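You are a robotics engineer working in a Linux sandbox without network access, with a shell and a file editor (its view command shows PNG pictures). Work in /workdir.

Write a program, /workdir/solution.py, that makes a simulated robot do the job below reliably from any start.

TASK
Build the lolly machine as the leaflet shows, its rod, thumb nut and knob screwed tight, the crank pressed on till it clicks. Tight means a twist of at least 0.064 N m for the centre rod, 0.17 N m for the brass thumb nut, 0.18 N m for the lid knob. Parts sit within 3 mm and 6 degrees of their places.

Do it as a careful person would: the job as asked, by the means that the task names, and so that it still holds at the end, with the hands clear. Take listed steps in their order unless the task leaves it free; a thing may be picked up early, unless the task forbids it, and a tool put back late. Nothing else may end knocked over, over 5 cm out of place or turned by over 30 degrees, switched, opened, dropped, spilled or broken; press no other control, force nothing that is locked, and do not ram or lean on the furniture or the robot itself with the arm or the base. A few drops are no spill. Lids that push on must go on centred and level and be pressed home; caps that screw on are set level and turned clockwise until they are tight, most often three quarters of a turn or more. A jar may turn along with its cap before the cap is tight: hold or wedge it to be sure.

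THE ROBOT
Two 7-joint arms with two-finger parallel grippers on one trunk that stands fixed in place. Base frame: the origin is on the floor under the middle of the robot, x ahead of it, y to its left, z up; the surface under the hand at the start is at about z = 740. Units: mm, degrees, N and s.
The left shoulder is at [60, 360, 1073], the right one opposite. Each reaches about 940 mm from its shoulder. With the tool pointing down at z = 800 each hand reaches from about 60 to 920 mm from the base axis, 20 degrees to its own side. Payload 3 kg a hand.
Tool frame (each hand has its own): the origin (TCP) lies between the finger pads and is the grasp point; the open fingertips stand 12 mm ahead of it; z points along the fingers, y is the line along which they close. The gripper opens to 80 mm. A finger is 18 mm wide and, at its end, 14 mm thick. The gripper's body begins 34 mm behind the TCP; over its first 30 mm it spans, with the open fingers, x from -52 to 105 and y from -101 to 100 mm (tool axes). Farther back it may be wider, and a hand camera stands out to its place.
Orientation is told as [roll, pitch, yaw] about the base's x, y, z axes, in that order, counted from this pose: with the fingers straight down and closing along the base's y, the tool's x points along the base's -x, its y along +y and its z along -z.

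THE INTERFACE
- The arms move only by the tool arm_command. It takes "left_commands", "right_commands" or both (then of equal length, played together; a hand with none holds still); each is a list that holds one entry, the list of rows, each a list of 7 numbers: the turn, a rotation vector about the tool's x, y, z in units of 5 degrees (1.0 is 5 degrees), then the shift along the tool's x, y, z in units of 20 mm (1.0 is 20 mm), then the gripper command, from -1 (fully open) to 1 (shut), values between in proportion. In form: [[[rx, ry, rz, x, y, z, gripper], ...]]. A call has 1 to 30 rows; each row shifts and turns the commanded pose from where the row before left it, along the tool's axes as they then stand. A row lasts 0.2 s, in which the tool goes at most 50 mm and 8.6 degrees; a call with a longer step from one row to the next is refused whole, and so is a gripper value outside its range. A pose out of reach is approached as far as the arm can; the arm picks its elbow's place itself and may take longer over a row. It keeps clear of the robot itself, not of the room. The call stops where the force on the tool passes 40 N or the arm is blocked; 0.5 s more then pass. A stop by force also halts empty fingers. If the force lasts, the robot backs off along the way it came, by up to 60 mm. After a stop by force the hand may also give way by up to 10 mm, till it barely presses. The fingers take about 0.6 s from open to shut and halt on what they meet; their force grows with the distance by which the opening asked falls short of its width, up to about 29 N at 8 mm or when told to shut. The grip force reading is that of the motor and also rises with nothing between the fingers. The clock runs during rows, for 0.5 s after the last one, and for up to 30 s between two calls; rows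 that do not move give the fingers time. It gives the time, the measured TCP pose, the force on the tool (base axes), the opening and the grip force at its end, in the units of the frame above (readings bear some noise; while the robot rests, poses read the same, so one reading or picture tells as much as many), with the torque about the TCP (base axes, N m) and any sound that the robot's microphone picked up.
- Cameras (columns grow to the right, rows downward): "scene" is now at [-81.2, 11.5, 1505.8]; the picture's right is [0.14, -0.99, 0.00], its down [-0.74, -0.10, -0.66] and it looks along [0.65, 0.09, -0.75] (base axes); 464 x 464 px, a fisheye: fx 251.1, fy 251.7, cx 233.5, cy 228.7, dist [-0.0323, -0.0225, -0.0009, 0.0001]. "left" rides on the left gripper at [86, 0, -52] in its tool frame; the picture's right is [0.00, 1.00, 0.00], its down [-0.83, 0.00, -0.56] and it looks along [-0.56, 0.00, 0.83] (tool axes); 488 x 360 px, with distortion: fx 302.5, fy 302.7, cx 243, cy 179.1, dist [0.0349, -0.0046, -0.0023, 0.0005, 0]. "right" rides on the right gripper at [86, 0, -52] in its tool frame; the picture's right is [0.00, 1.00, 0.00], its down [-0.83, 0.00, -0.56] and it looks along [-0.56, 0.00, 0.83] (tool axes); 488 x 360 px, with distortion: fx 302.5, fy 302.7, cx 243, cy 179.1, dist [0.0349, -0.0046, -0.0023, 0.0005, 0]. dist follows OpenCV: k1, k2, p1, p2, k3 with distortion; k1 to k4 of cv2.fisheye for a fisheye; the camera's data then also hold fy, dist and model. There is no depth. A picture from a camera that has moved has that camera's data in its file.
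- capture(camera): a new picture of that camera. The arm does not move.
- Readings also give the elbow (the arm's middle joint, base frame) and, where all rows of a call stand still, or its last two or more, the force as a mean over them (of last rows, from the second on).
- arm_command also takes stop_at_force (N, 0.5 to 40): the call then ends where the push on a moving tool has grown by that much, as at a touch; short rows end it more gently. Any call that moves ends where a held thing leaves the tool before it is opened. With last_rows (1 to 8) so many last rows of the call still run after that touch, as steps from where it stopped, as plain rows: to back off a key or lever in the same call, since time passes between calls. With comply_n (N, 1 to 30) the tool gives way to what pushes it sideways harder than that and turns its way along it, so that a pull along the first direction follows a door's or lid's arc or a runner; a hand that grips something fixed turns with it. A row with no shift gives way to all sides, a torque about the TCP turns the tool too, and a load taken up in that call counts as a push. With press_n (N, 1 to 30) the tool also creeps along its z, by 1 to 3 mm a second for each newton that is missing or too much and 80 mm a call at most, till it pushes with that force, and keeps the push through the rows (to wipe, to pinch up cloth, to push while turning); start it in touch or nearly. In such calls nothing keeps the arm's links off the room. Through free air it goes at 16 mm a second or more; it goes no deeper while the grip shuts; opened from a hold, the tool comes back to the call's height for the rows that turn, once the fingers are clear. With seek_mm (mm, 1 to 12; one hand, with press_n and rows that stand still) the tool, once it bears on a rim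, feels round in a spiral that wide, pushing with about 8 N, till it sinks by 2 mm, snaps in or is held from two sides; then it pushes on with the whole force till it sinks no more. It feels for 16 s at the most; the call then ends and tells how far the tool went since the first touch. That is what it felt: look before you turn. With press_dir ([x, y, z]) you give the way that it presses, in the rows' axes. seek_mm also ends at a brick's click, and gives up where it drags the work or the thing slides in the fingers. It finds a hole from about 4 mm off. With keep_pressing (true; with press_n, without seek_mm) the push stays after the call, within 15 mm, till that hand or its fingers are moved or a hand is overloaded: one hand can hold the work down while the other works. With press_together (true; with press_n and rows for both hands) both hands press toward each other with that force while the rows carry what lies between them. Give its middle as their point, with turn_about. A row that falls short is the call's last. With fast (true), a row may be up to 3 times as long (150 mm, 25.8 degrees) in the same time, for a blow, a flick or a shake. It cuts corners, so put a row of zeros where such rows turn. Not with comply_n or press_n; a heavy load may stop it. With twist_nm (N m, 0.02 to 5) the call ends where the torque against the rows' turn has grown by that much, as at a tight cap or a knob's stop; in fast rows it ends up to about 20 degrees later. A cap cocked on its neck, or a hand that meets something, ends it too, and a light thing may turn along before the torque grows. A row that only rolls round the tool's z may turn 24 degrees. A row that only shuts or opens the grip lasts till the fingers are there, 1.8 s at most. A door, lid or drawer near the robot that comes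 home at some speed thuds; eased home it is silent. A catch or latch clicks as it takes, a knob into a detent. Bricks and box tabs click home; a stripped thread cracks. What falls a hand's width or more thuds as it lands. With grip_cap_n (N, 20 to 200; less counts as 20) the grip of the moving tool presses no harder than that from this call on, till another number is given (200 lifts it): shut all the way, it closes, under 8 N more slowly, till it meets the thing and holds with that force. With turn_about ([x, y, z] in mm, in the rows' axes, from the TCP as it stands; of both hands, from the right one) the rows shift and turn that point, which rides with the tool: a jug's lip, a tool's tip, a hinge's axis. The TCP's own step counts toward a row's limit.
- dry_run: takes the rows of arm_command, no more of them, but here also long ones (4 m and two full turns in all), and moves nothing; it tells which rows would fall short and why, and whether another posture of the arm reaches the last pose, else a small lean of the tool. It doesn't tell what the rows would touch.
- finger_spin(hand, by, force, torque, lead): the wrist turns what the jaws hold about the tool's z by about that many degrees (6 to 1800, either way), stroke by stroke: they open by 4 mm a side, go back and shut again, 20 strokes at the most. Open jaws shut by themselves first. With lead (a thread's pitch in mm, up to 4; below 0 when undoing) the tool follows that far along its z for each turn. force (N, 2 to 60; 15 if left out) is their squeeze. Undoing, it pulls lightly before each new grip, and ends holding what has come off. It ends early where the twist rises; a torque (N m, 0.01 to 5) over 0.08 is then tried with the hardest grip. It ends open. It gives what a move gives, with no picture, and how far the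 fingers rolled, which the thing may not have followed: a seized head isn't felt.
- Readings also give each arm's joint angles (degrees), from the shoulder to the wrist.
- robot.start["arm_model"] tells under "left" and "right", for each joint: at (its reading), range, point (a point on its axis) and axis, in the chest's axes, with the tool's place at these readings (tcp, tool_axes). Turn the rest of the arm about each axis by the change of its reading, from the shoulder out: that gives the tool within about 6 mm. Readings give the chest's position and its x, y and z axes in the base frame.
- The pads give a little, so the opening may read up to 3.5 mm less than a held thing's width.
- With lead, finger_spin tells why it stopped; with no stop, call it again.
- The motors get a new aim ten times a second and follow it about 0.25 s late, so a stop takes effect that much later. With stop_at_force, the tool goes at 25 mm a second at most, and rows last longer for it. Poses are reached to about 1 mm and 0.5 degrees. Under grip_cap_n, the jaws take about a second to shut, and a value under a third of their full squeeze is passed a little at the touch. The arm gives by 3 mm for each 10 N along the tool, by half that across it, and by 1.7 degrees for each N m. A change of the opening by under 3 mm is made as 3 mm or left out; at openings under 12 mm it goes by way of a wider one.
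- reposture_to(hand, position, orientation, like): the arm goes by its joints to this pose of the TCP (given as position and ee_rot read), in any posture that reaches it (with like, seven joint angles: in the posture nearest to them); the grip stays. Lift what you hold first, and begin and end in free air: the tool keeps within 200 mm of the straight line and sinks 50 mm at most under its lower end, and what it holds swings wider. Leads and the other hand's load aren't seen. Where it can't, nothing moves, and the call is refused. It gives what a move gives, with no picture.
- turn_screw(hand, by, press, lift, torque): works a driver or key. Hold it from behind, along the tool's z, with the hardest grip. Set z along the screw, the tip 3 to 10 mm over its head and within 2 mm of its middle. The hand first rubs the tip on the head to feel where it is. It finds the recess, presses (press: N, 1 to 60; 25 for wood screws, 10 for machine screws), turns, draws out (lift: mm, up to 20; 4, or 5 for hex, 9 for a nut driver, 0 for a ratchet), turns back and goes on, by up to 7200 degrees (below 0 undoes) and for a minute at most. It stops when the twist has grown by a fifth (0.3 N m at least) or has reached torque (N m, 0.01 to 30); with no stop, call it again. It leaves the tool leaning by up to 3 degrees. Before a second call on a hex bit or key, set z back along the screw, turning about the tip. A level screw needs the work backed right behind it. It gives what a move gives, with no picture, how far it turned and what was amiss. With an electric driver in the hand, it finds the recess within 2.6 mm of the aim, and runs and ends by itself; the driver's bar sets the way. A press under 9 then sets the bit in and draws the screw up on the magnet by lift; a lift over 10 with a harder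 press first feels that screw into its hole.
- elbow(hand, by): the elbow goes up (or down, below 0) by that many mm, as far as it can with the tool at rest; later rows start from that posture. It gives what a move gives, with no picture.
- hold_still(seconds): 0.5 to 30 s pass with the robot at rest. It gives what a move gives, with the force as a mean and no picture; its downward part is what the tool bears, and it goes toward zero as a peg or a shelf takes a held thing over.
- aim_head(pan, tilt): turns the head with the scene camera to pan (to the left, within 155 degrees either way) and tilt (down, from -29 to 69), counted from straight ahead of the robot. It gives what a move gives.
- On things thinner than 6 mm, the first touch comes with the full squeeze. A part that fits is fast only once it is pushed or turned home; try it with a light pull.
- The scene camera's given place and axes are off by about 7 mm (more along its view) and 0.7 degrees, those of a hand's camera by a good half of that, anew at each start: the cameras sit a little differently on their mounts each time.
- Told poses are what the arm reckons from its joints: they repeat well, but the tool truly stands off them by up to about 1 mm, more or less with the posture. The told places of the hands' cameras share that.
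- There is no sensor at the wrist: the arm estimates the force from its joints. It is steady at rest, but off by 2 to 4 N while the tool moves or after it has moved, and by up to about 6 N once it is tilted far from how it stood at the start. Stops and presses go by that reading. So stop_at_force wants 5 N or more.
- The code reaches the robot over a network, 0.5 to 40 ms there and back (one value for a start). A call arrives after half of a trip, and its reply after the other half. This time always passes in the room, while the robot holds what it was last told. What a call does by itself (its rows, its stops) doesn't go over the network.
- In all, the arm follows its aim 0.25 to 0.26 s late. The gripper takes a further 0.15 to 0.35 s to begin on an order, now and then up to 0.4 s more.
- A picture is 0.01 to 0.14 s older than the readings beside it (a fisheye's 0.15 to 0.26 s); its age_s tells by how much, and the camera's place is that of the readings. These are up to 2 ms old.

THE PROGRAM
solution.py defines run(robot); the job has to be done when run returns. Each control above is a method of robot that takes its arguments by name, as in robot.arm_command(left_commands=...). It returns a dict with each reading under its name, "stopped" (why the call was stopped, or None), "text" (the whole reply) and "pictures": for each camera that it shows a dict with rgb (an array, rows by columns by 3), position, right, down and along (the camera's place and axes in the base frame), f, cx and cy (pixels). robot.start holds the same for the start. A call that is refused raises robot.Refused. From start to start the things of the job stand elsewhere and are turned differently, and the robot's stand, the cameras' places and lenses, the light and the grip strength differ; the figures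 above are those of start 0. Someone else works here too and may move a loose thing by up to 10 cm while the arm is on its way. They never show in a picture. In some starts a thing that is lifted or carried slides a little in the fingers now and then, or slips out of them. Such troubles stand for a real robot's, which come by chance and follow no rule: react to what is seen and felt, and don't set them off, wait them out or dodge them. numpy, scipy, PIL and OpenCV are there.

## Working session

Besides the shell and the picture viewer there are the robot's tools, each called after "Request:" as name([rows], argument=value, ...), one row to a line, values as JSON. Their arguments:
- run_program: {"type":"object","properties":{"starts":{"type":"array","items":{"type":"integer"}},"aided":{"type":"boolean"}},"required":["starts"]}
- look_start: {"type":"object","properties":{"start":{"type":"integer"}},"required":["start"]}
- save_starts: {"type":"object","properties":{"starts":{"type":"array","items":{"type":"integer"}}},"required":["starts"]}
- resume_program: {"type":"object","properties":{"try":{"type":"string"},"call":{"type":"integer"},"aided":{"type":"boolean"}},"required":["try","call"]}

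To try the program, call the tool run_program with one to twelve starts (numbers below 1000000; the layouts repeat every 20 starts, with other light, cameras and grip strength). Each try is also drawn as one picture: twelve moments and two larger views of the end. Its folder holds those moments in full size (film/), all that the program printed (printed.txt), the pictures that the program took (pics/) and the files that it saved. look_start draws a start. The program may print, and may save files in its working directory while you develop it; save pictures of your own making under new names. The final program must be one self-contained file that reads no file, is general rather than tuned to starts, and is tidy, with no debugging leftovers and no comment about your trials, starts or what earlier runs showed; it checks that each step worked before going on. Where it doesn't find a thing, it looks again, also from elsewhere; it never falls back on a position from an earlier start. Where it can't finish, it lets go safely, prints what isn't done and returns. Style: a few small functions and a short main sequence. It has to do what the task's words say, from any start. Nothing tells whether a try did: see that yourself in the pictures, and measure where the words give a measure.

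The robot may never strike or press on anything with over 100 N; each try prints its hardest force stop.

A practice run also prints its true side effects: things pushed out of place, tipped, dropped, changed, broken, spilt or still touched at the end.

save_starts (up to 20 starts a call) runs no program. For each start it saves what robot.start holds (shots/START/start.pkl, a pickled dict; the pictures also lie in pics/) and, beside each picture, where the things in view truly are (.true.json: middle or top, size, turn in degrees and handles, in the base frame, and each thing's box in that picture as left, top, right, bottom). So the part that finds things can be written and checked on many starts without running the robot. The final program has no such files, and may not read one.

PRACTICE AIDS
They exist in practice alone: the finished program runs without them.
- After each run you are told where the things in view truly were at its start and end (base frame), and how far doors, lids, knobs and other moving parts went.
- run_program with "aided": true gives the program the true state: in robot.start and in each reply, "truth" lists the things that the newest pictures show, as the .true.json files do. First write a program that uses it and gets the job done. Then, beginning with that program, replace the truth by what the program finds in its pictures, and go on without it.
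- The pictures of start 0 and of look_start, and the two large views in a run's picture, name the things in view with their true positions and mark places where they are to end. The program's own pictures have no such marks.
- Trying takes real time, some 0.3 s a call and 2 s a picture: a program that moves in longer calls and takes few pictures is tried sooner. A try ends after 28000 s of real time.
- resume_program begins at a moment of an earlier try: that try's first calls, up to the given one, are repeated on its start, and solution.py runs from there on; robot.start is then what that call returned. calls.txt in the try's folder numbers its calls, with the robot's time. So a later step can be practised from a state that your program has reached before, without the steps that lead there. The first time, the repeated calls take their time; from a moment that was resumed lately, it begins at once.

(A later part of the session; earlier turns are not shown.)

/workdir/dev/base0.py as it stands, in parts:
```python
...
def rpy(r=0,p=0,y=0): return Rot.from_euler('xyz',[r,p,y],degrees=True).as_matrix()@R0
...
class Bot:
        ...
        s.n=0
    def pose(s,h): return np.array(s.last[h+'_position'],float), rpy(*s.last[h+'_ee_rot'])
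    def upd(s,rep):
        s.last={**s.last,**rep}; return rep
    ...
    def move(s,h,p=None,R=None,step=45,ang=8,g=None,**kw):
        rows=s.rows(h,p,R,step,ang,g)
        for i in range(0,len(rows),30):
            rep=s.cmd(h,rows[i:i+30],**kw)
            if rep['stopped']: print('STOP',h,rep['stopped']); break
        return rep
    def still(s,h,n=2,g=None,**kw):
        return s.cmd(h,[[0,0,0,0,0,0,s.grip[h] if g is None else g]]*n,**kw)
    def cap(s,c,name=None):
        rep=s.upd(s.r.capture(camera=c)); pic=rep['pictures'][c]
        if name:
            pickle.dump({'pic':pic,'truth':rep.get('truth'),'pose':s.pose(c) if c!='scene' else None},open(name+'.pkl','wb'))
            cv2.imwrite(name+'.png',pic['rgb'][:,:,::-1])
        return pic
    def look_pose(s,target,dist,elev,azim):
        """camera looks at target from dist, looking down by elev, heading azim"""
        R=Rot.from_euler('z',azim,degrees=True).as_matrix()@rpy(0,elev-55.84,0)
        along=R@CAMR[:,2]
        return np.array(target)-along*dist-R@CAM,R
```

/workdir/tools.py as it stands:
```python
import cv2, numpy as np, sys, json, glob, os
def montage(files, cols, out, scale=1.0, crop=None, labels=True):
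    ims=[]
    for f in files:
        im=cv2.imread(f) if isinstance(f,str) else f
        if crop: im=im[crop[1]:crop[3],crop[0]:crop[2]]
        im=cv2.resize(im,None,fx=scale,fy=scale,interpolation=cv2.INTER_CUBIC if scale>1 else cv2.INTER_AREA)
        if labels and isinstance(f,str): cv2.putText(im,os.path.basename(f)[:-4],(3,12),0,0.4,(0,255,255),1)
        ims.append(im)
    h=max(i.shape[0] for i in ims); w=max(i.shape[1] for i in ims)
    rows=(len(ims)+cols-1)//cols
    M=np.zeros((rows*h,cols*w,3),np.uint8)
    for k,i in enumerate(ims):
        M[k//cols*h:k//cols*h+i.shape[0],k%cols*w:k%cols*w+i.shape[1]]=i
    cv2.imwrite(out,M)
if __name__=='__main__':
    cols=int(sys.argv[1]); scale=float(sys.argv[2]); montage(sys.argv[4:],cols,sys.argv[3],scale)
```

View /workdir/tmp/m.png

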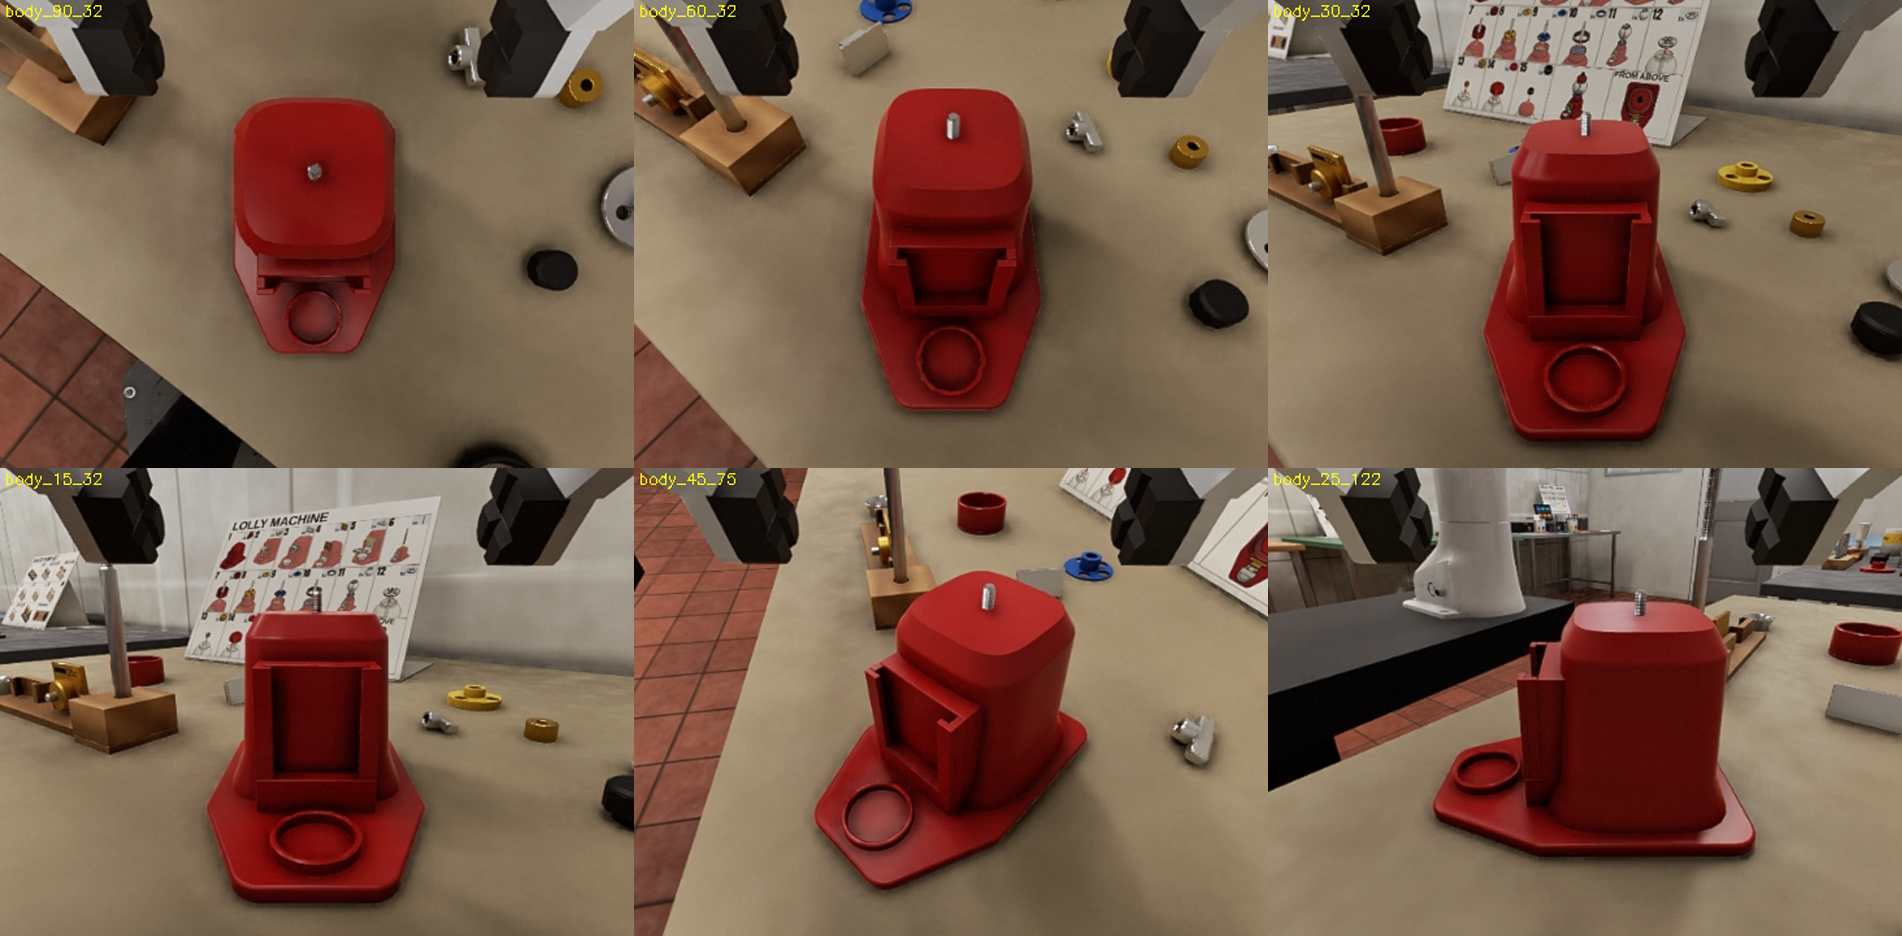

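View /workdir/tmp/m1.png

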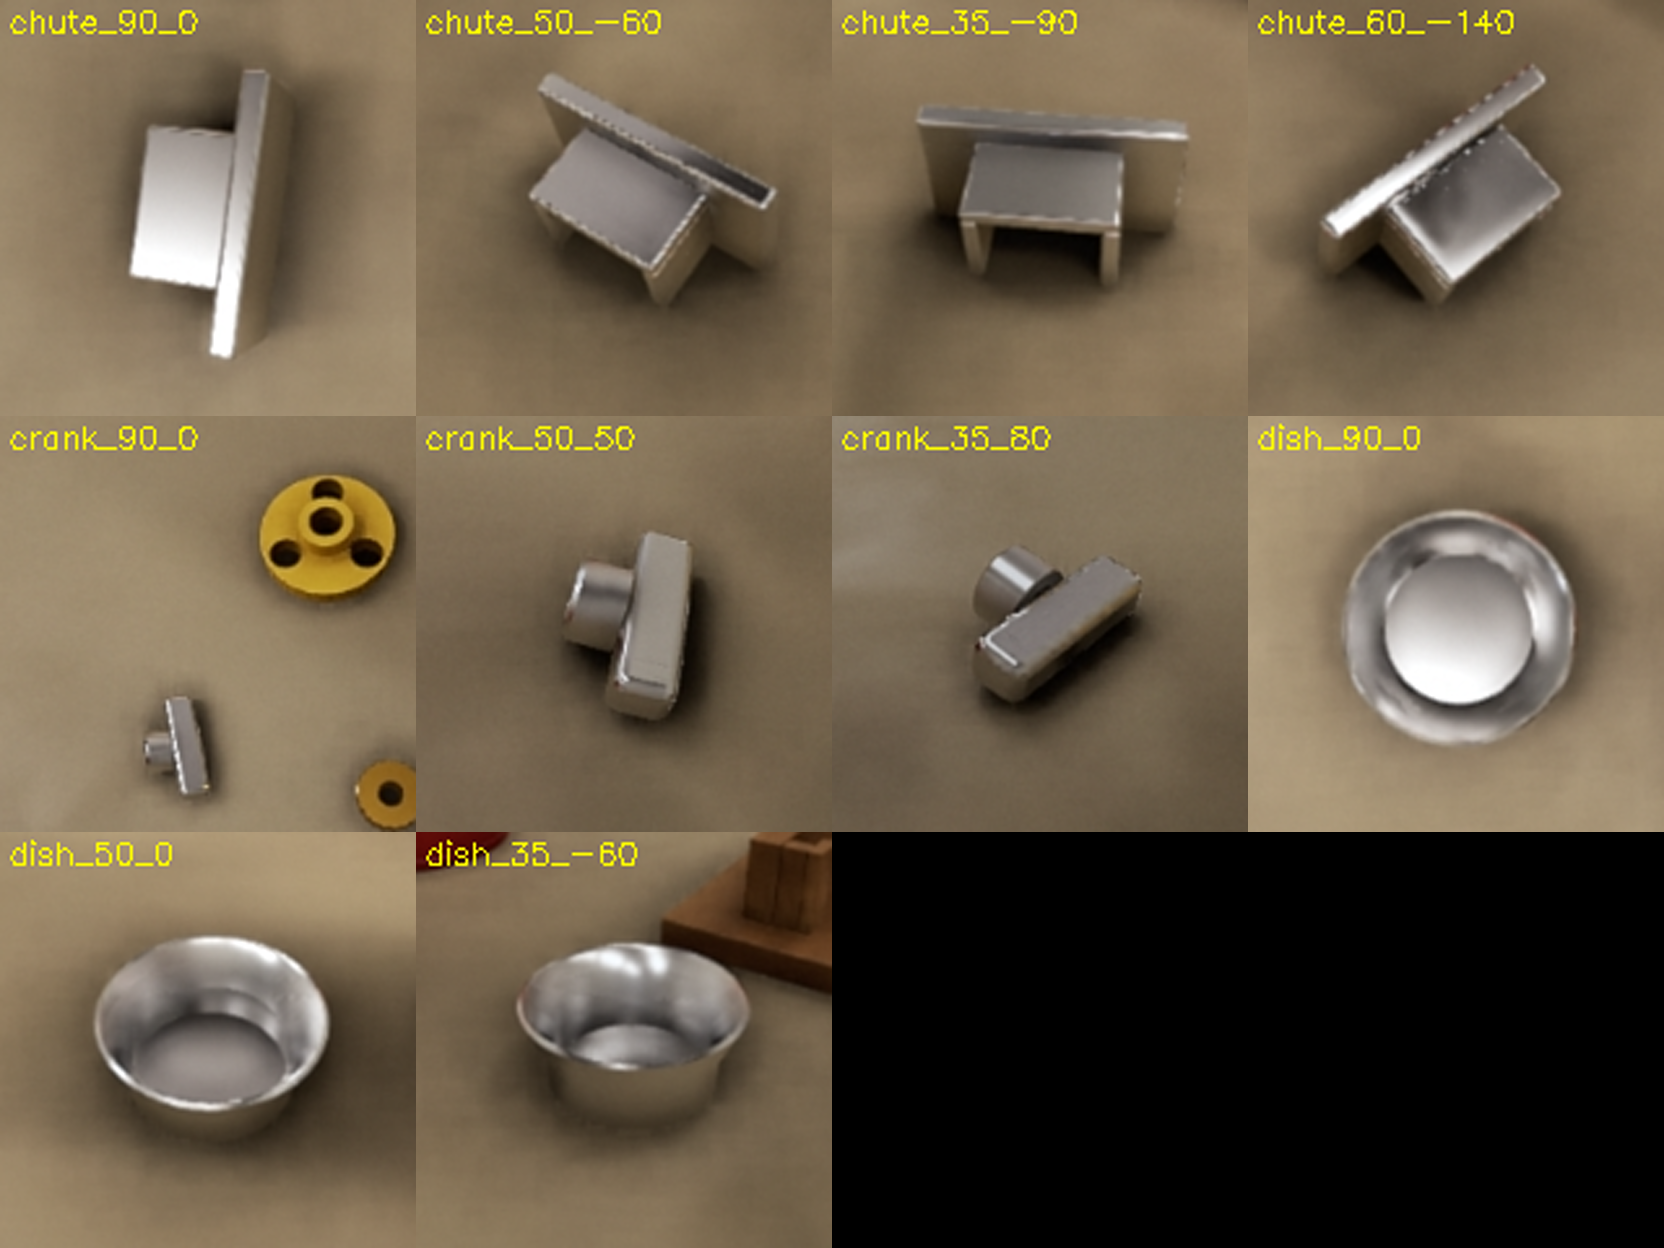

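```bash
cd /workdir; python3 - <<'E'
import cv2,glob
from tools import *
d='runs/004_start0/'
def L(n,c=None):
    im=cv2.rotate(cv2.imread(d+n+'.png'),cv2.ROTATE_180)
    if c: im=im[180-c:180+c,244-c:244+c].copy()
    cv2.putText(im,n,(3,12),0,0.4,(0,255,255),1)
    return im
montage([L(n) for n in ['coin_90_0','coin_30_0','coin_45_-90','rod_10_0','globe_50_0','globe_25_0']],3,'tmp/m.png',1.3)
montage([L(n,90) for n in ['seat_90_0','seat_35_60','lid_90_0','lid_50_0','plate_90_0','plate_35_60','knob_90_0','knob_35_30','nut_50_0','nut_35_80','rotor_35_80','bowl_90_0','bowl_35_-60','guard_50_-60','guard_35_-90']],5,'tmp/m1.png',2)
E
```

```text
(no output)
```

View /workdir/tmp/m.png

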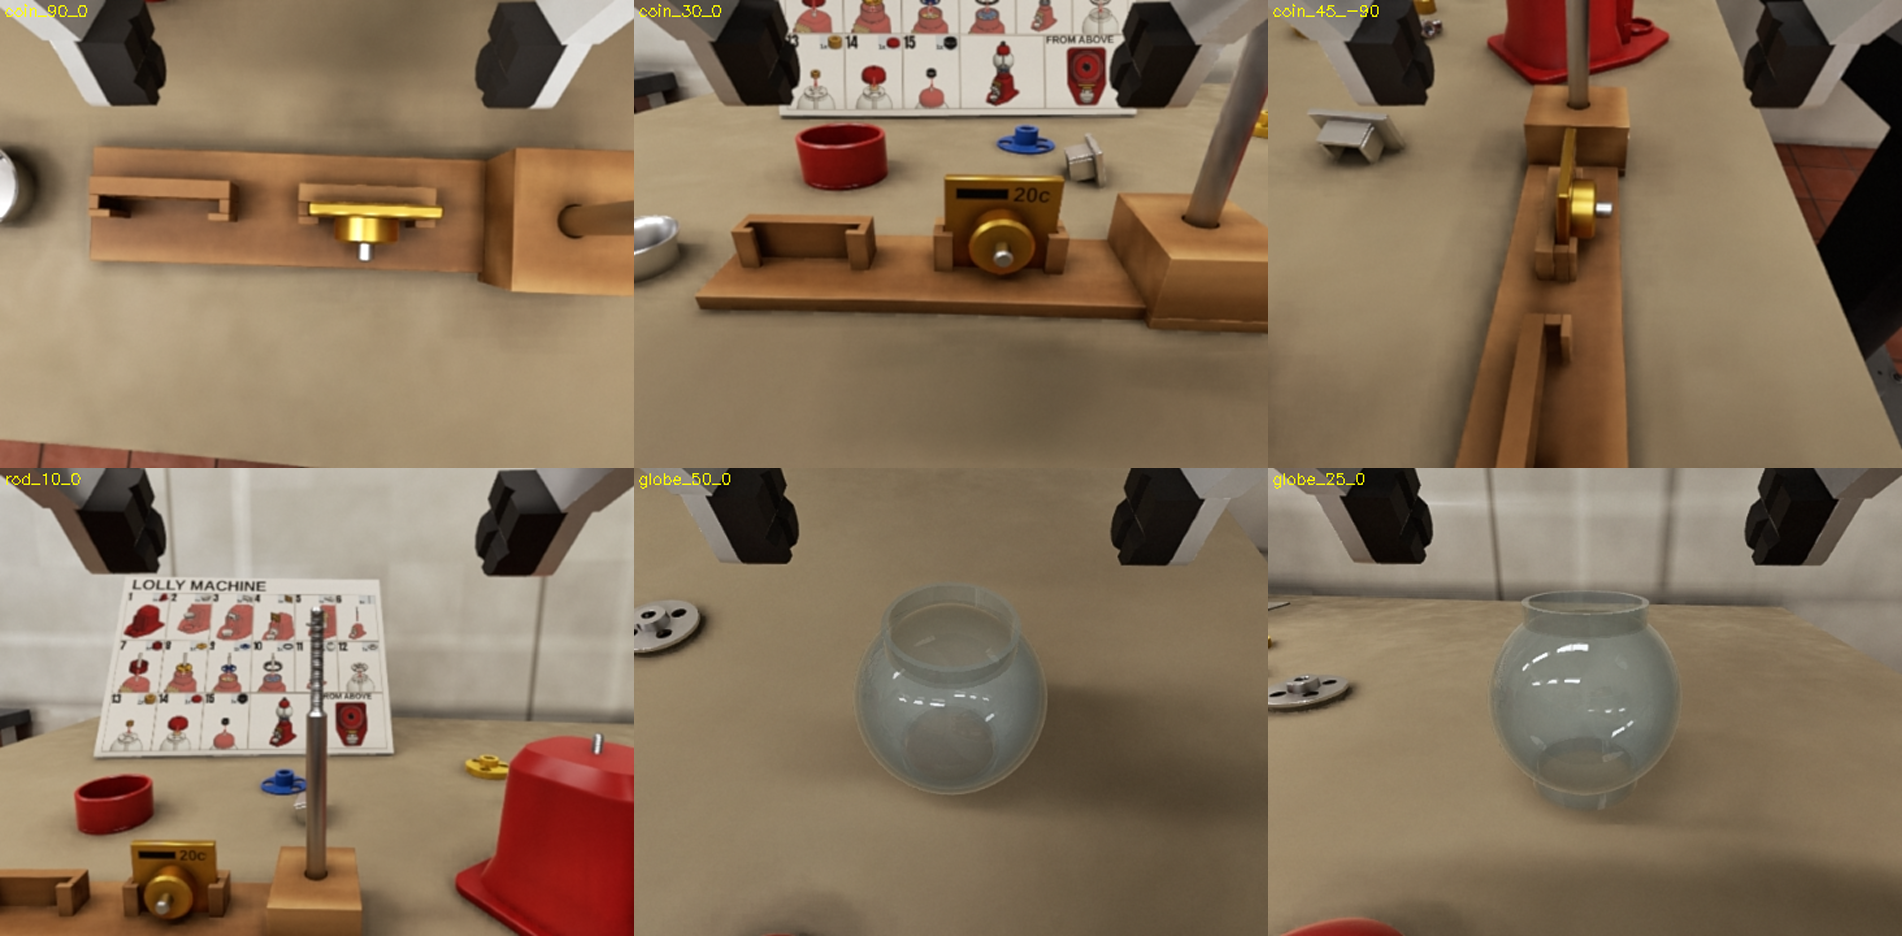

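View /workdir/tmp/m1.png

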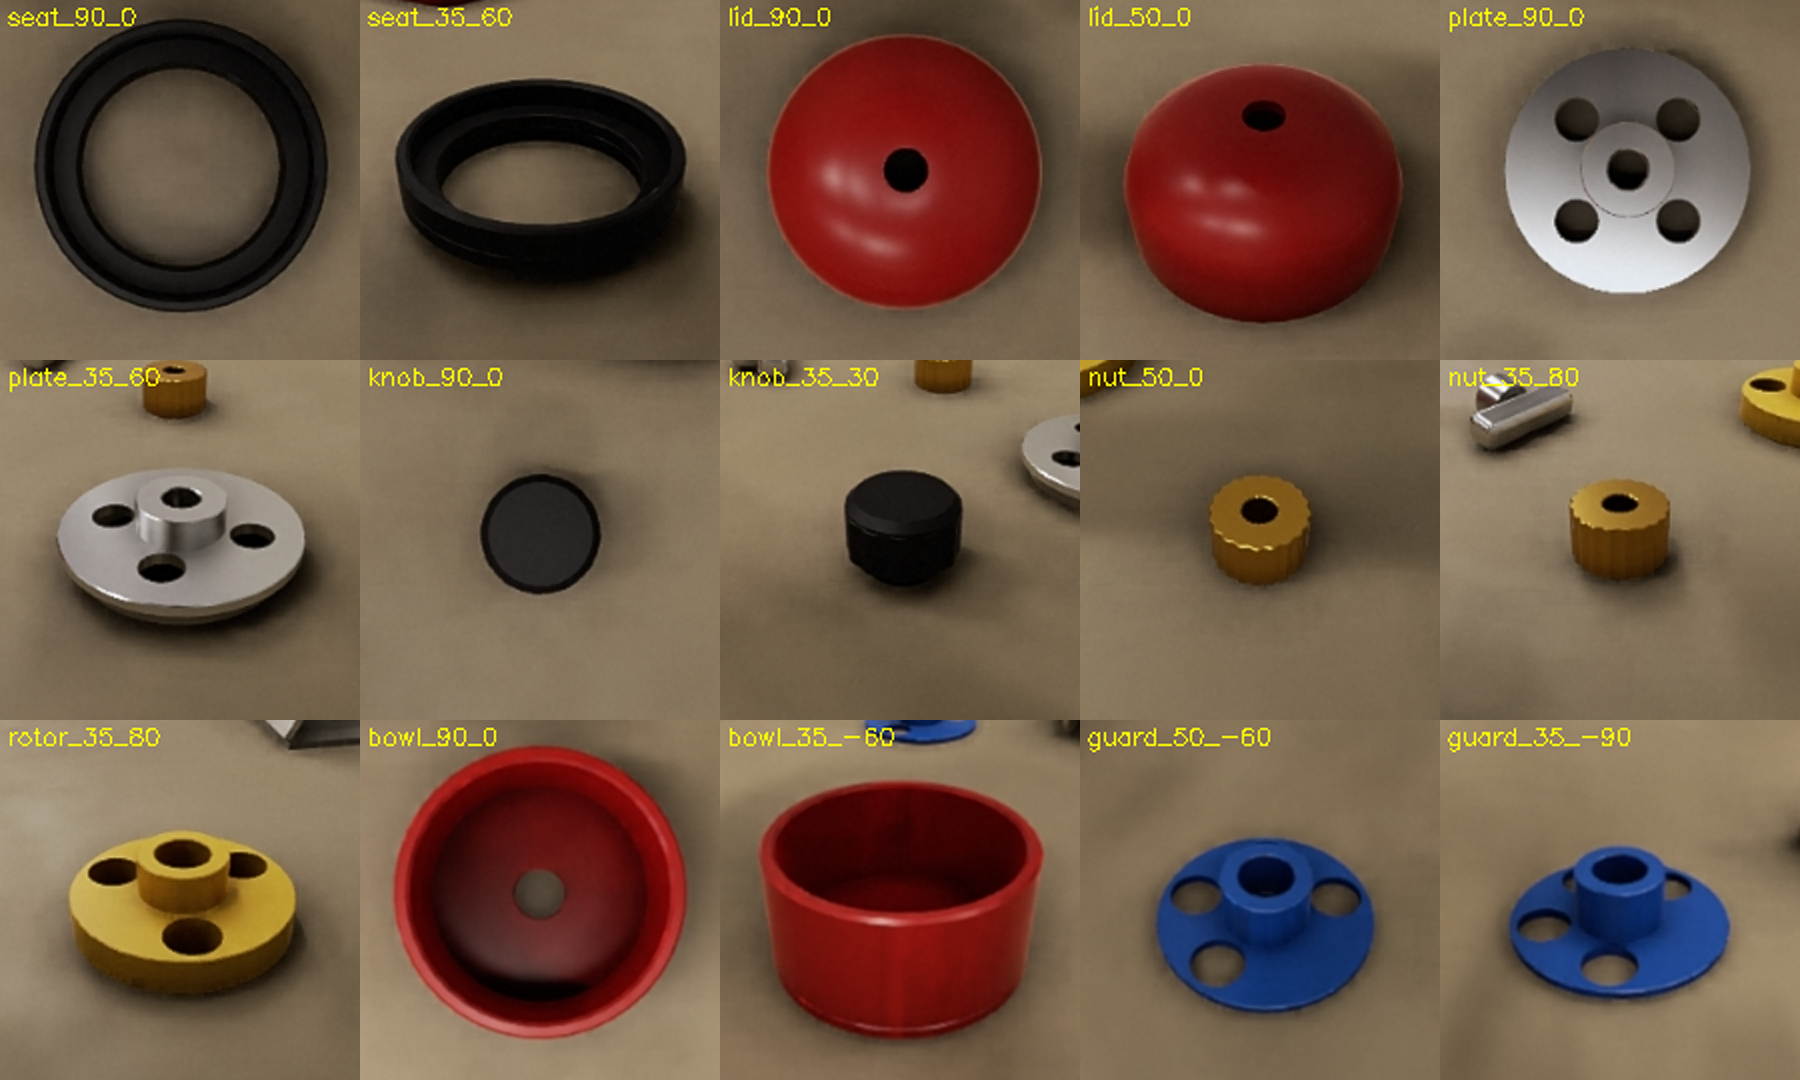

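```bash
cd /workdir; ls -la --time-style=full-iso runs/004_start0 | sort -k7 | sed -n '1,4p;$p'; ls -la --time-style=full-iso runs/003_start16 | sort -k7 | sed -n '1,4p;$p';  cat > dev/e3.py <<'E'
def run(robot):
    b=Bot(robot)
    t0=time.time()
    def lap(s):
        nonlocal t0
        print(s,'real',round(time.time()-t0,1),'clock',b.last['clock']); t0=time.time()
    b.move('right',[400,-350,1050]); lap('m')
    b.move('left',[520,120,1080],rpy(0,0,0)); lap('m')
    c=np.array([500,120,1130.])
    p,R=b.look_pose(c,330,0,90)
    b.move('right',p,R); b.still('right',2); lap('m')
    b.cap('right','h0'); lap('cap')
    b.move('left',None,rpy(0,0,-90)); b.still('left',2); lap('m')
    b.cap('right','h1'); lap('cap')
    b.move('left',None,rpy(0,0,90)); b.still('left',2); lap('m')
    b.cap('right','h2'); lap('cap')
    b.move('left',None,rpy(0,0,0),g=1); b.still('left',3); lap('m')
    p,R=b.look_pose([520,120,1095],170,0,90)
    b.move('right',p,R); b.still('right',2); lap('m')
    b.cap('right','h3'); lap('cap')
    b.cap('left','h3l'); lap('cap')
    b.move('left',None,rpy(0,0,90),g=0); b.still('left',3); lap('m')
    b.cap('right','h4'); lap('cap')
    b.cap('scene','h5'); lap('cap')
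    b.upd(robot.hold_still(seconds=20)); lap('hold')
    print(robot.dry_run(left_commands=[[[0,0,0,0,0,-60,0]]])['text']); lap('dry')
    print([m for m in dir(robot) if not m.startswith('_')])
E
cat dev/base0.py dev/e3.py > solution.py
```

```text
total 36656
-rw-r--r-- 1 agent agent    5679 1970-01-01 00:00:00.000000000 +0000 calls.txt
-rw-r--r-- 1 agent agent 1071171 1970-01-01 00:00:00.000000000 +0000 film.png
drwxr-xr-x 5 agent agent    4096 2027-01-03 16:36:09.802343700 +0000 ..
drwxr-xr-x 4 agent agent    4096 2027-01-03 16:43:17.510324492 +0000 .
total 10904
-rw-r--r-- 1 agent agent    545 1970-01-01 00:00:00.000000000 +0000 calls.txt
-rw-r--r-- 1 agent agent 820939 1970-01-01 00:00:00.000000000 +0000 film.png
-rw-r--r-- 1 agent agent   2977 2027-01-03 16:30:11.530808168 +0000 solution.py
drwxr-xr-x 5 agent agent   4096 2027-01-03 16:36:09.802343700 +0000 ..
```

Request:
run_program(starts=[0])

```text
start 0: the program ran to its end; ended at 47 s after 23 calls; force stops 1, the hardest at 50 N; side effects: none; picture: runs/005_start0/film.png
truly, at the start (base frame, mm): lolly machine body middle [476.0, 20.0, 798.0], turned -58.0 degrees; catch dish middle [497.0, 468.0, 749.0], turned -68.0 degrees; chute plate middle [622.0, 211.0, 752.0], turned 173.0 degrees; coin mechanism middle [475.0, 291.0, 771.0], turned -92.0 degrees; feed bowl middle [622.0, 395.0, 757.0], turned -34.0 degrees; portion rotor middle [748.0, -17.0, 750.0], turned 176.0 degrees; rotor guard middle [701.0, 242.0, 749.0], turned 65.0 degrees; globe seat middle [387.0, -187.0, 748.0], turned 73.0 degrees; clear globe middle [507.0, -395.0, 790.0], turned 104.0 degrees; globe top plate middle [617.0, -169.0, 749.0], turned -135.0 degrees; domed lid middle [372.0,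 -322.0, 756.0], turned 22.0 degrees; crank handle middle [641.0, -6.0, 748.0], turned 41.0 degrees; centre rod middle [480.0, 205.0, 838.0], turned -92.0 degrees; brass thumb nut middle [664.0, -86.0, 747.0], turned 147.0 degrees; lid knob middle [543.0, -134.0, 751.0], turned 8.0 degrees; timber parts holder middle [483.0, 300.0, 757.0], turned -92.0 degrees
truly, at the end (base frame, mm): lolly machine body middle [476.0, 20.0, 798.0], turned -58.0 degrees; catch dish middle [497.0, 468.0, 749.0], turned -68.0 degrees; chute plate middle [622.0, 211.0, 752.0], turned 173.0 degrees; coin mechanism middle [475.0, 291.0, 771.0], turned -92.0 degrees; feed bowl middle [622.0, 395.0, 757.0], turned -34.0 degrees; portion rotor middle [748.0, -17.0, 750.0], turned 176.0 degrees; rotor guard middle [701.0, 242.0, 749.0], turned 65.0 degrees; globe seat middle [387.0, -187.0, 748.0], turned 73.0 degrees; clear globe middle [507.0, -395.0, 790.0], turned 104.0 degrees; globe top plate middle [617.0, -169.0, 749.0], turned -135.0 degrees; domed lid middle [372.0, -322.0, 756.0], turned 22.0 degrees; crank handle middle [641.0, -6.0, 748.0], turned 41.0 degrees; centre rod middle [480.0, 205.0, 838.0], turned -92.0 degrees; brass thumb nut middle [664.0, -86.0, 747.0], turned 147.0 degrees; lid knob middle [543.0, -134.0, 751.0], turned 8.0 degrees; timber parts holder middle [483.0, 300.0, 757.0], turned -92.0 degrees
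m real 1.7 clock 1.9
m real 1.2 clock 3.3
m real 3.9 clock 7.3
cap real 0.6 clock 7.3
m real 3.0 clock 11.3
cap real 0.4 clock 11.3
m real 4.8 clock 17.4
cap real 0.4 clock 17.4
m real 3.2 clock 21.5
m real 2.3 clock 23.7
cap real 0.4 clock 23.7
cap real 0.4 clock 23.7
STOP left stopped in row 7 (left hand): the force on the tool passed its limit at 50 N (the readings are from after the stop) (hand on the other arm); the commanded pose is now the measured one
m real 3.8 clock 26.7
cap real 0.7 clock 26.7
cap real 0.6 clock 26.7
hold real 15.5 clock 47.3
left hand would fall short: row 1 (row 1: the arm is stretched; short by 815.0 mm and 0.0 degrees; no clear posture reaches the last pose from here)
dry real 0.8 clock 47.3
['Refused', 'start']
```

```bash
cd /workdir; python3 - <<'E'
import cv2,glob
from tools import *
d=sorted(glob.glob('runs/*'))[-1]+'/'
def L(n,c=None):
    im=cv2.rotate(cv2.imread(d+n+'.png'),cv2.ROTATE_180)
    cv2.putText(im,n,(3,12),0,0.4,(0,255,255),1)
    return im
montage([L(n) for n in ['h0','h1','h2','h3','h4','h3l']],3,'tmp/m.png',1.3)
E
```

```text
(no output)
```

View /workdir/tmp/m.png

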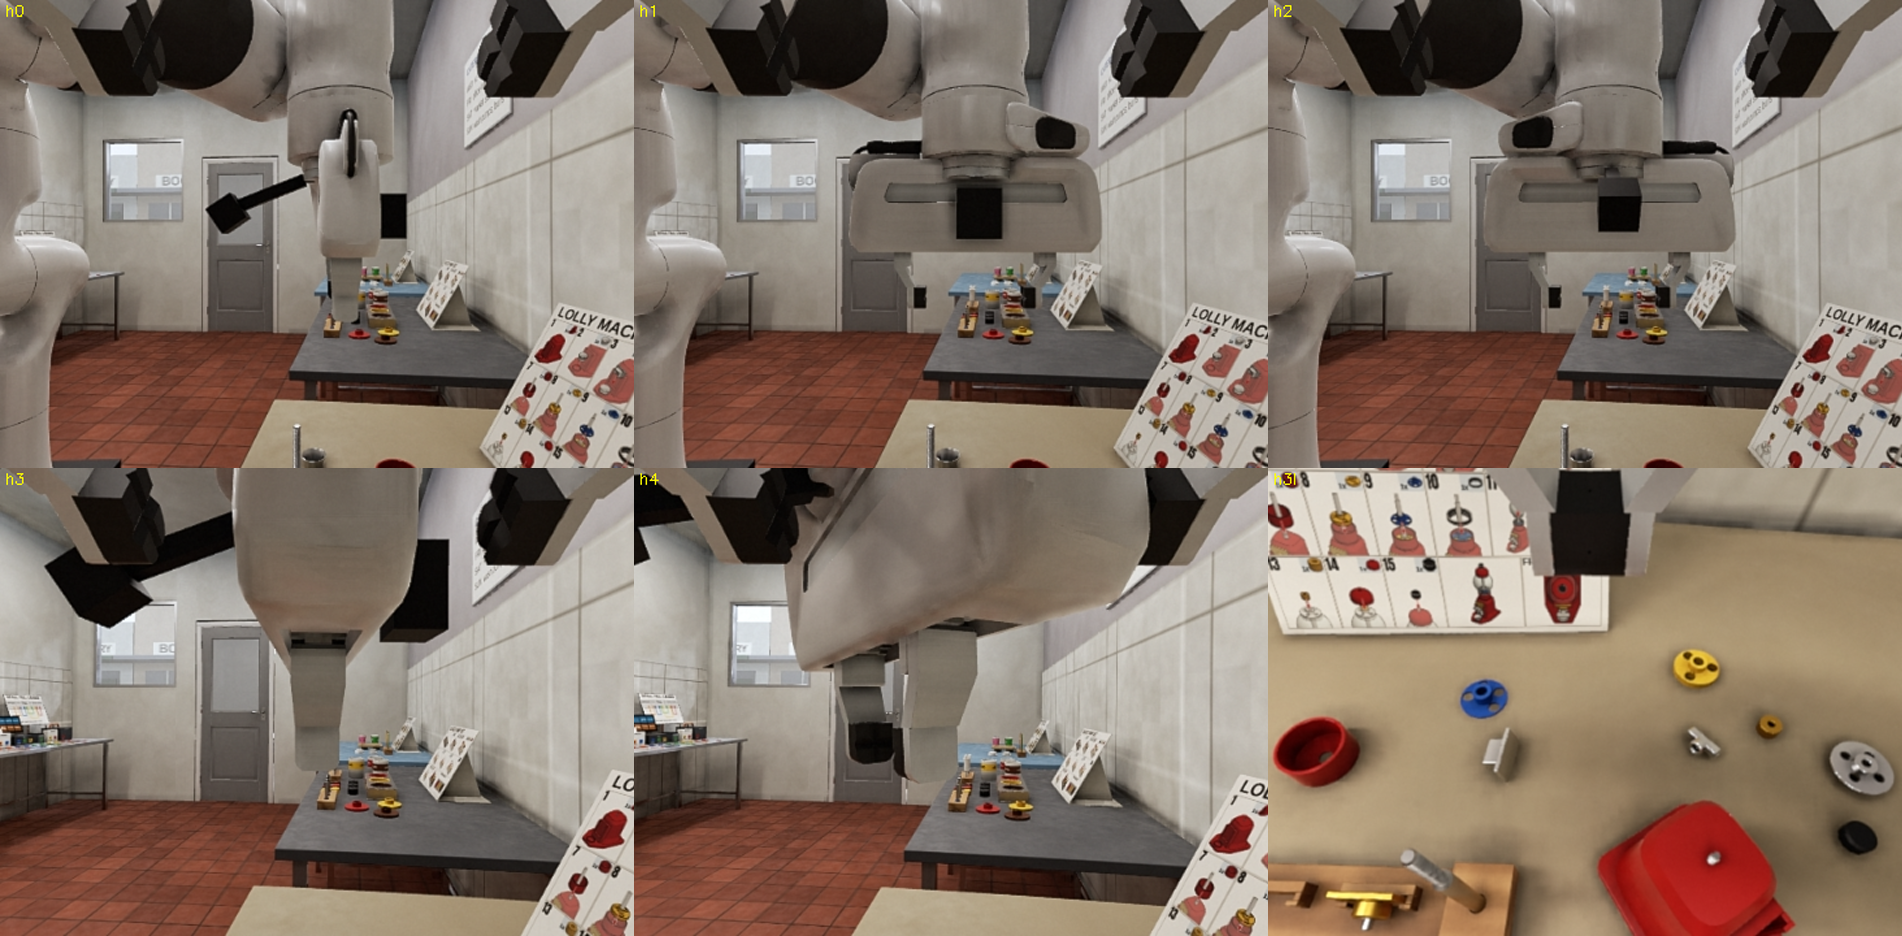

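```bash
cd /workdir
cat > geo.py <<'E'
import numpy as np, cv2, pickle
from scipy.spatial.transform import Rotation as Rot
def load(f): return pickle.load(open(f,'rb'))
def KM(p): return np.array([[p['f'],0,p['cx']],[0,p['fy'],p['cy']],[0,0,1.]])
def RM(p): return np.array([p['right'],p['down'],p['along']]).T
def ray(p,uv):
    uv=np.array(uv,float).reshape(-1,1,2)
    if p['model']=='fisheye': n=cv2.fisheye.undistortPoints(uv,KM(p),np.array(p['dist']))
    else: n=cv2.undistortPoints(uv,KM(p),np.array(p['dist']))
    n=np.c_[n.reshape(-1,2),np.ones(len(uv))]
    return n@RM(p).T
def hit(p,uv,n,d):
    r=ray(p,uv); n=np.array(n,float); o=np.array(p['position'])
    return o+r*((d-o@n)/(r@n))[:,None]
def proj(p,X):
    X=(np.array(X,float).reshape(-1,3)-p['position'])@RM(p)
    if p['model']=='fisheye': return cv2.fisheye.projectPoints(X.reshape(-1,1,3),np.zeros(3),np.zeros(3),KM(p),np.array(p['dist']))[0].reshape(-1,2)
    return cv2.projectPoints(X,np.zeros(3),np.zeros(3),KM(p),np.array(p['dist']))[0].reshape(-1,2)
def ortho(p,o,ax,ay,xr,yr,s=4,grid=10,gamma=1.0):
    """resample picture on plane o+x*ax+y*ay; y up"""
    xs=np.arange(xr[0],xr[1],1/s); ys=np.arange(yr[1],yr[0],-1/s)
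    X,Y=np.meshgrid(xs,ys); P=np.array(o)+X[...,None]*np.array(ax)+Y[...,None]*np.array(ay)
    uv=proj(p,P.reshape(-1,3)).reshape(*X.shape,2).astype(np.float32)
    im=cv2.remap(p['rgb'][:,:,::-1].copy(),uv[...,0],uv[...,1],cv2.INTER_CUBIC)
    im=(255*(im/255.)**gamma).astype(np.uint8)
    if grid:
        ov=im.copy()
        for x in range(int(np.ceil(xr[0]/grid))*grid,int(xr[1])+1,grid):
            c=int(round((x-xr[0])*s)); cv2.line(ov,(c,0),(c,im.shape[0]),(255,255,0),1)
        for y in range(int(np.ceil(yr[0]/grid))*grid,int(yr[1])+1,grid):
            c=int(round((yr[1]-y)*s)); cv2.line(ov,(0,c),(im.shape[1],c),(255,255,0),1)
        im=cv2.addWeighted(im,0.75,ov,0.25,0)
        k=grid*(1 if s*grid>=35 else 2)
        for x in range(int(np.ceil(xr[0]/k))*k,int(xr[1])+1,k): cv2.putText(im,str(x),(int((x-xr[0])*s)+1,10),0,0.35,(0,255,255),1)
        for y in range(int(np.ceil(yr[0]/k))*k,int(yr[1])+1,k): cv2.putText(im,str(y),(0,int((yr[1]-y)*s)-2),0,0.35,(0,255,255),1)
    return im
E
python3 - <<'E'
from geo import *; from tools import montage
d='runs/005_start0/'
a=ortho(load(d+'h0.pkl')['pic'],[520,120,1080],[-1,0,0],[0,0,1],(-70,120),(-20,150),3.5,gamma=0.6)
b=ortho(load(d+'h1.pkl')['pic'],[520,120,1080],[1,0,0],[0,0,1],(-110,110),(-20,150),3.5,gamma=0.6)
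c=ortho(load(d+'h3.pkl')['pic'],[520,120,1080],[-1,0,0],[0,0,1],(-60,40),(-20,90),5,gamma=0.6)
cv2.imwrite('tmp/m.png',np.hstack([a,b,np.vstack([c,np.zeros((a.shape[0]-c.shape[0],c.shape[1],3),np.uint8)])]))
E
```

```text
(no output)
```

View /workdir/tmp/m.png

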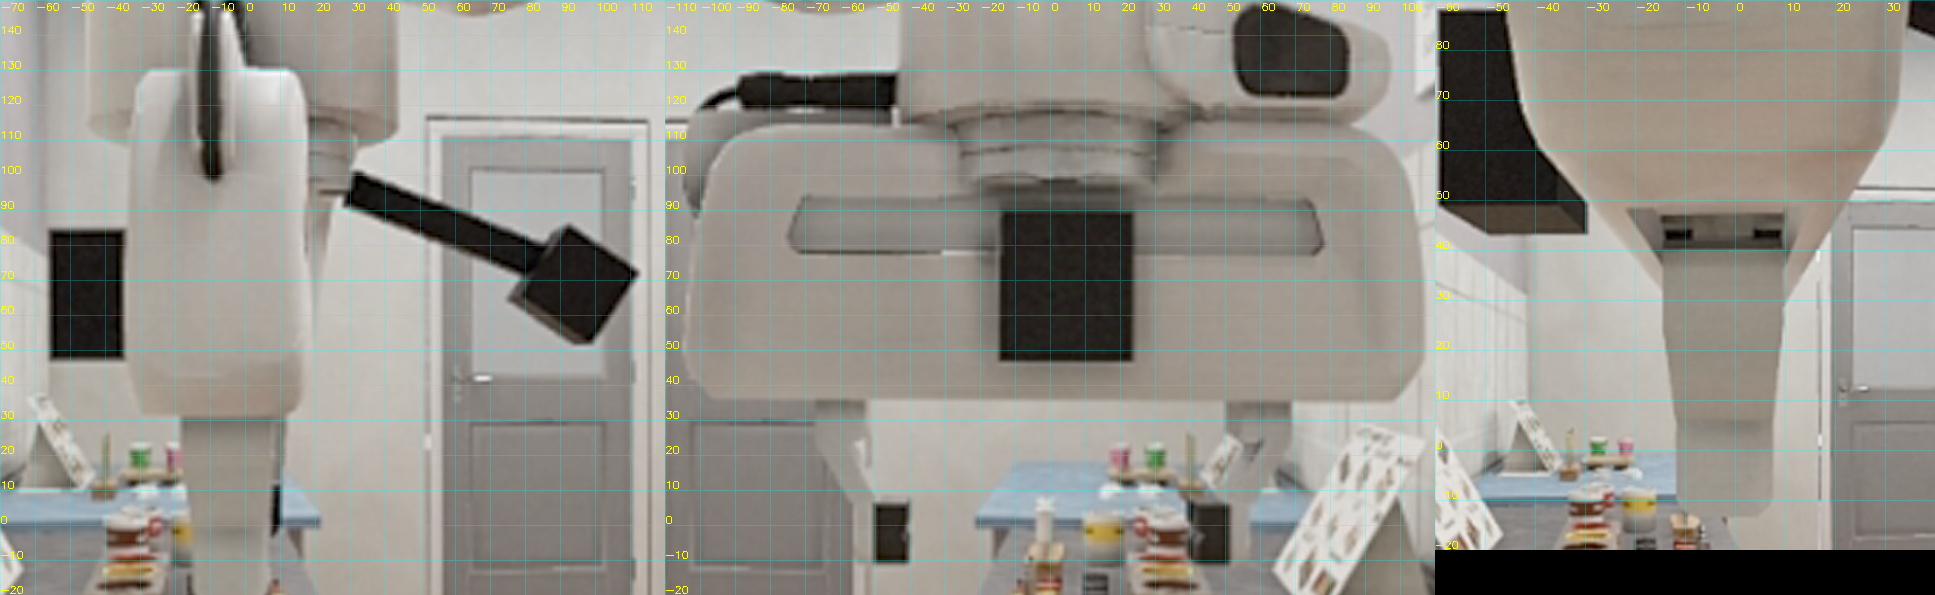

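```bash
cd /workdir
python3 - <<'E'
from geo import *; from tools import montage
R0=np.diag([-1.,1,-1])
for s in range(6):
    d=load(f'shots/{s}/start.pkl')
    for h in('left','right'):
        p=d['pictures'][h]; R=Rot.from_euler('xyz',d[h+'_ee_rot'],degrees=True).as_matrix()@R0
        print(s,h,np.round(R.T@(p['position']-d[h+'_position']),1),np.round(R.T@p['along'],4),np.round(R.T@p['right'],4),p['cx'],p['cy'],p['fy'])
ims=[]
for s in range(6):
    for h in('left','right'):
        im=load(f'shots/{s}/start.pkl')['pictures'][h]['rgb'][250:,:,::-1]
        ims.append((255*(im/255.)**0.6).astype(np.uint8))
montage(ims,3,'tmp/m.png',1.3)
p=load('runs/005_start0/h4.pkl')['pic']['rgb'][::-1,::-1,::-1][150:250,150:260]
q=load('runs/004_start0/body_15_32.pkl')['pic']['rgb'][::-1,::-1,::-1][0:100,30:140]
r=load('runs/005_start0/h3l.pkl')['pic']['rgb'][::-1,::-1,::-1][0:100,190:300]
t=load('runs/005_start0/h1.pkl')['pic']['rgb'][::-1,::-1,::-1][200:250,195:250]
t=cv2.resize(t,None,fx=2,fy=2,interpolation=cv2.INTER_CUBIC)
montage([(255*(i/255.)**0.45).astype(np.uint8) for i in (p,q,r,t)],4,'tmp/m1.png',4)
E
```

```text
0 left [ 85.5   0.1 -52.9] [-0.5615  0.      0.8275] [3.e-04 1.e+00 2.e-04] 243.0 179.1 302.7
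0 right [ 85.9  -1.3 -52.1] [-0.5621  0.      0.8271] [6.e-04 1.e+00 3.e-04] 243.0 179.1 302.7
1 left [ 85.3  -0.1 -53.3] [-5.612e-01  6.000e-04  8.277e-01] [-4.e-04  1.e+00 -1.e-03] 243.0 179.1 302.7
1 right [ 86.4  -1.1 -52.3] [-5.620e-01  3.000e-04  8.272e-01] [-9.e-04  1.e+00 -1.e-03] 243.0 179.1 302.7
2 left [ 85.7  -0.2 -53.2] [-5.631e-01  3.000e-04  8.264e-01] [ 2.e-04  1.e+00 -2.e-04] 243.0 179.1 302.7
2 right [ 86.4  -1.2 -52.4] [-0.5634  0.0012  0.8262] [-0.      1.     -0.0013] 243.0 179.1 302.7
3 left [ 85.5   0.2 -53.2] [-5.616e-01 -7.000e-04  8.275e-01] [-1.e-03  1.e+00  1.e-04] 243.0 179.1 302.7
3 right [ 86.3  -1.2 -52.2] [-0.5621 -0.001   0.827 ] [-7.e-04  1.e+00  7.e-04] 243.0 179.1 302.7
4 left [ 85.6  -0.1 -53.4] [-0.5624  0.0015  0.8269] [ 8.0e-04  1.0e+00 -1.2e-03] 243.0 179.1 302.7
4 right [ 86.   -1.5 -52.3] [-5.625e-01  6.000e-04  8.268e-01] [-4.e-04  1.e+00 -1.e-03] 243.0 179.1 302.7
5 left [ 85.5   0.2 -53.2] [-5.610e-01 -5.000e-04  8.278e-01] [2.e-04 1.e+00 8.e-04] 243.0 179.1 302.7
5 right [ 86.3  -1.4 -52.4] [-5.609e-01 -4.000e-04  8.279e-01] [-1.e-04  1.e+00  4.e-04] 243.0 179.1 302.7
```

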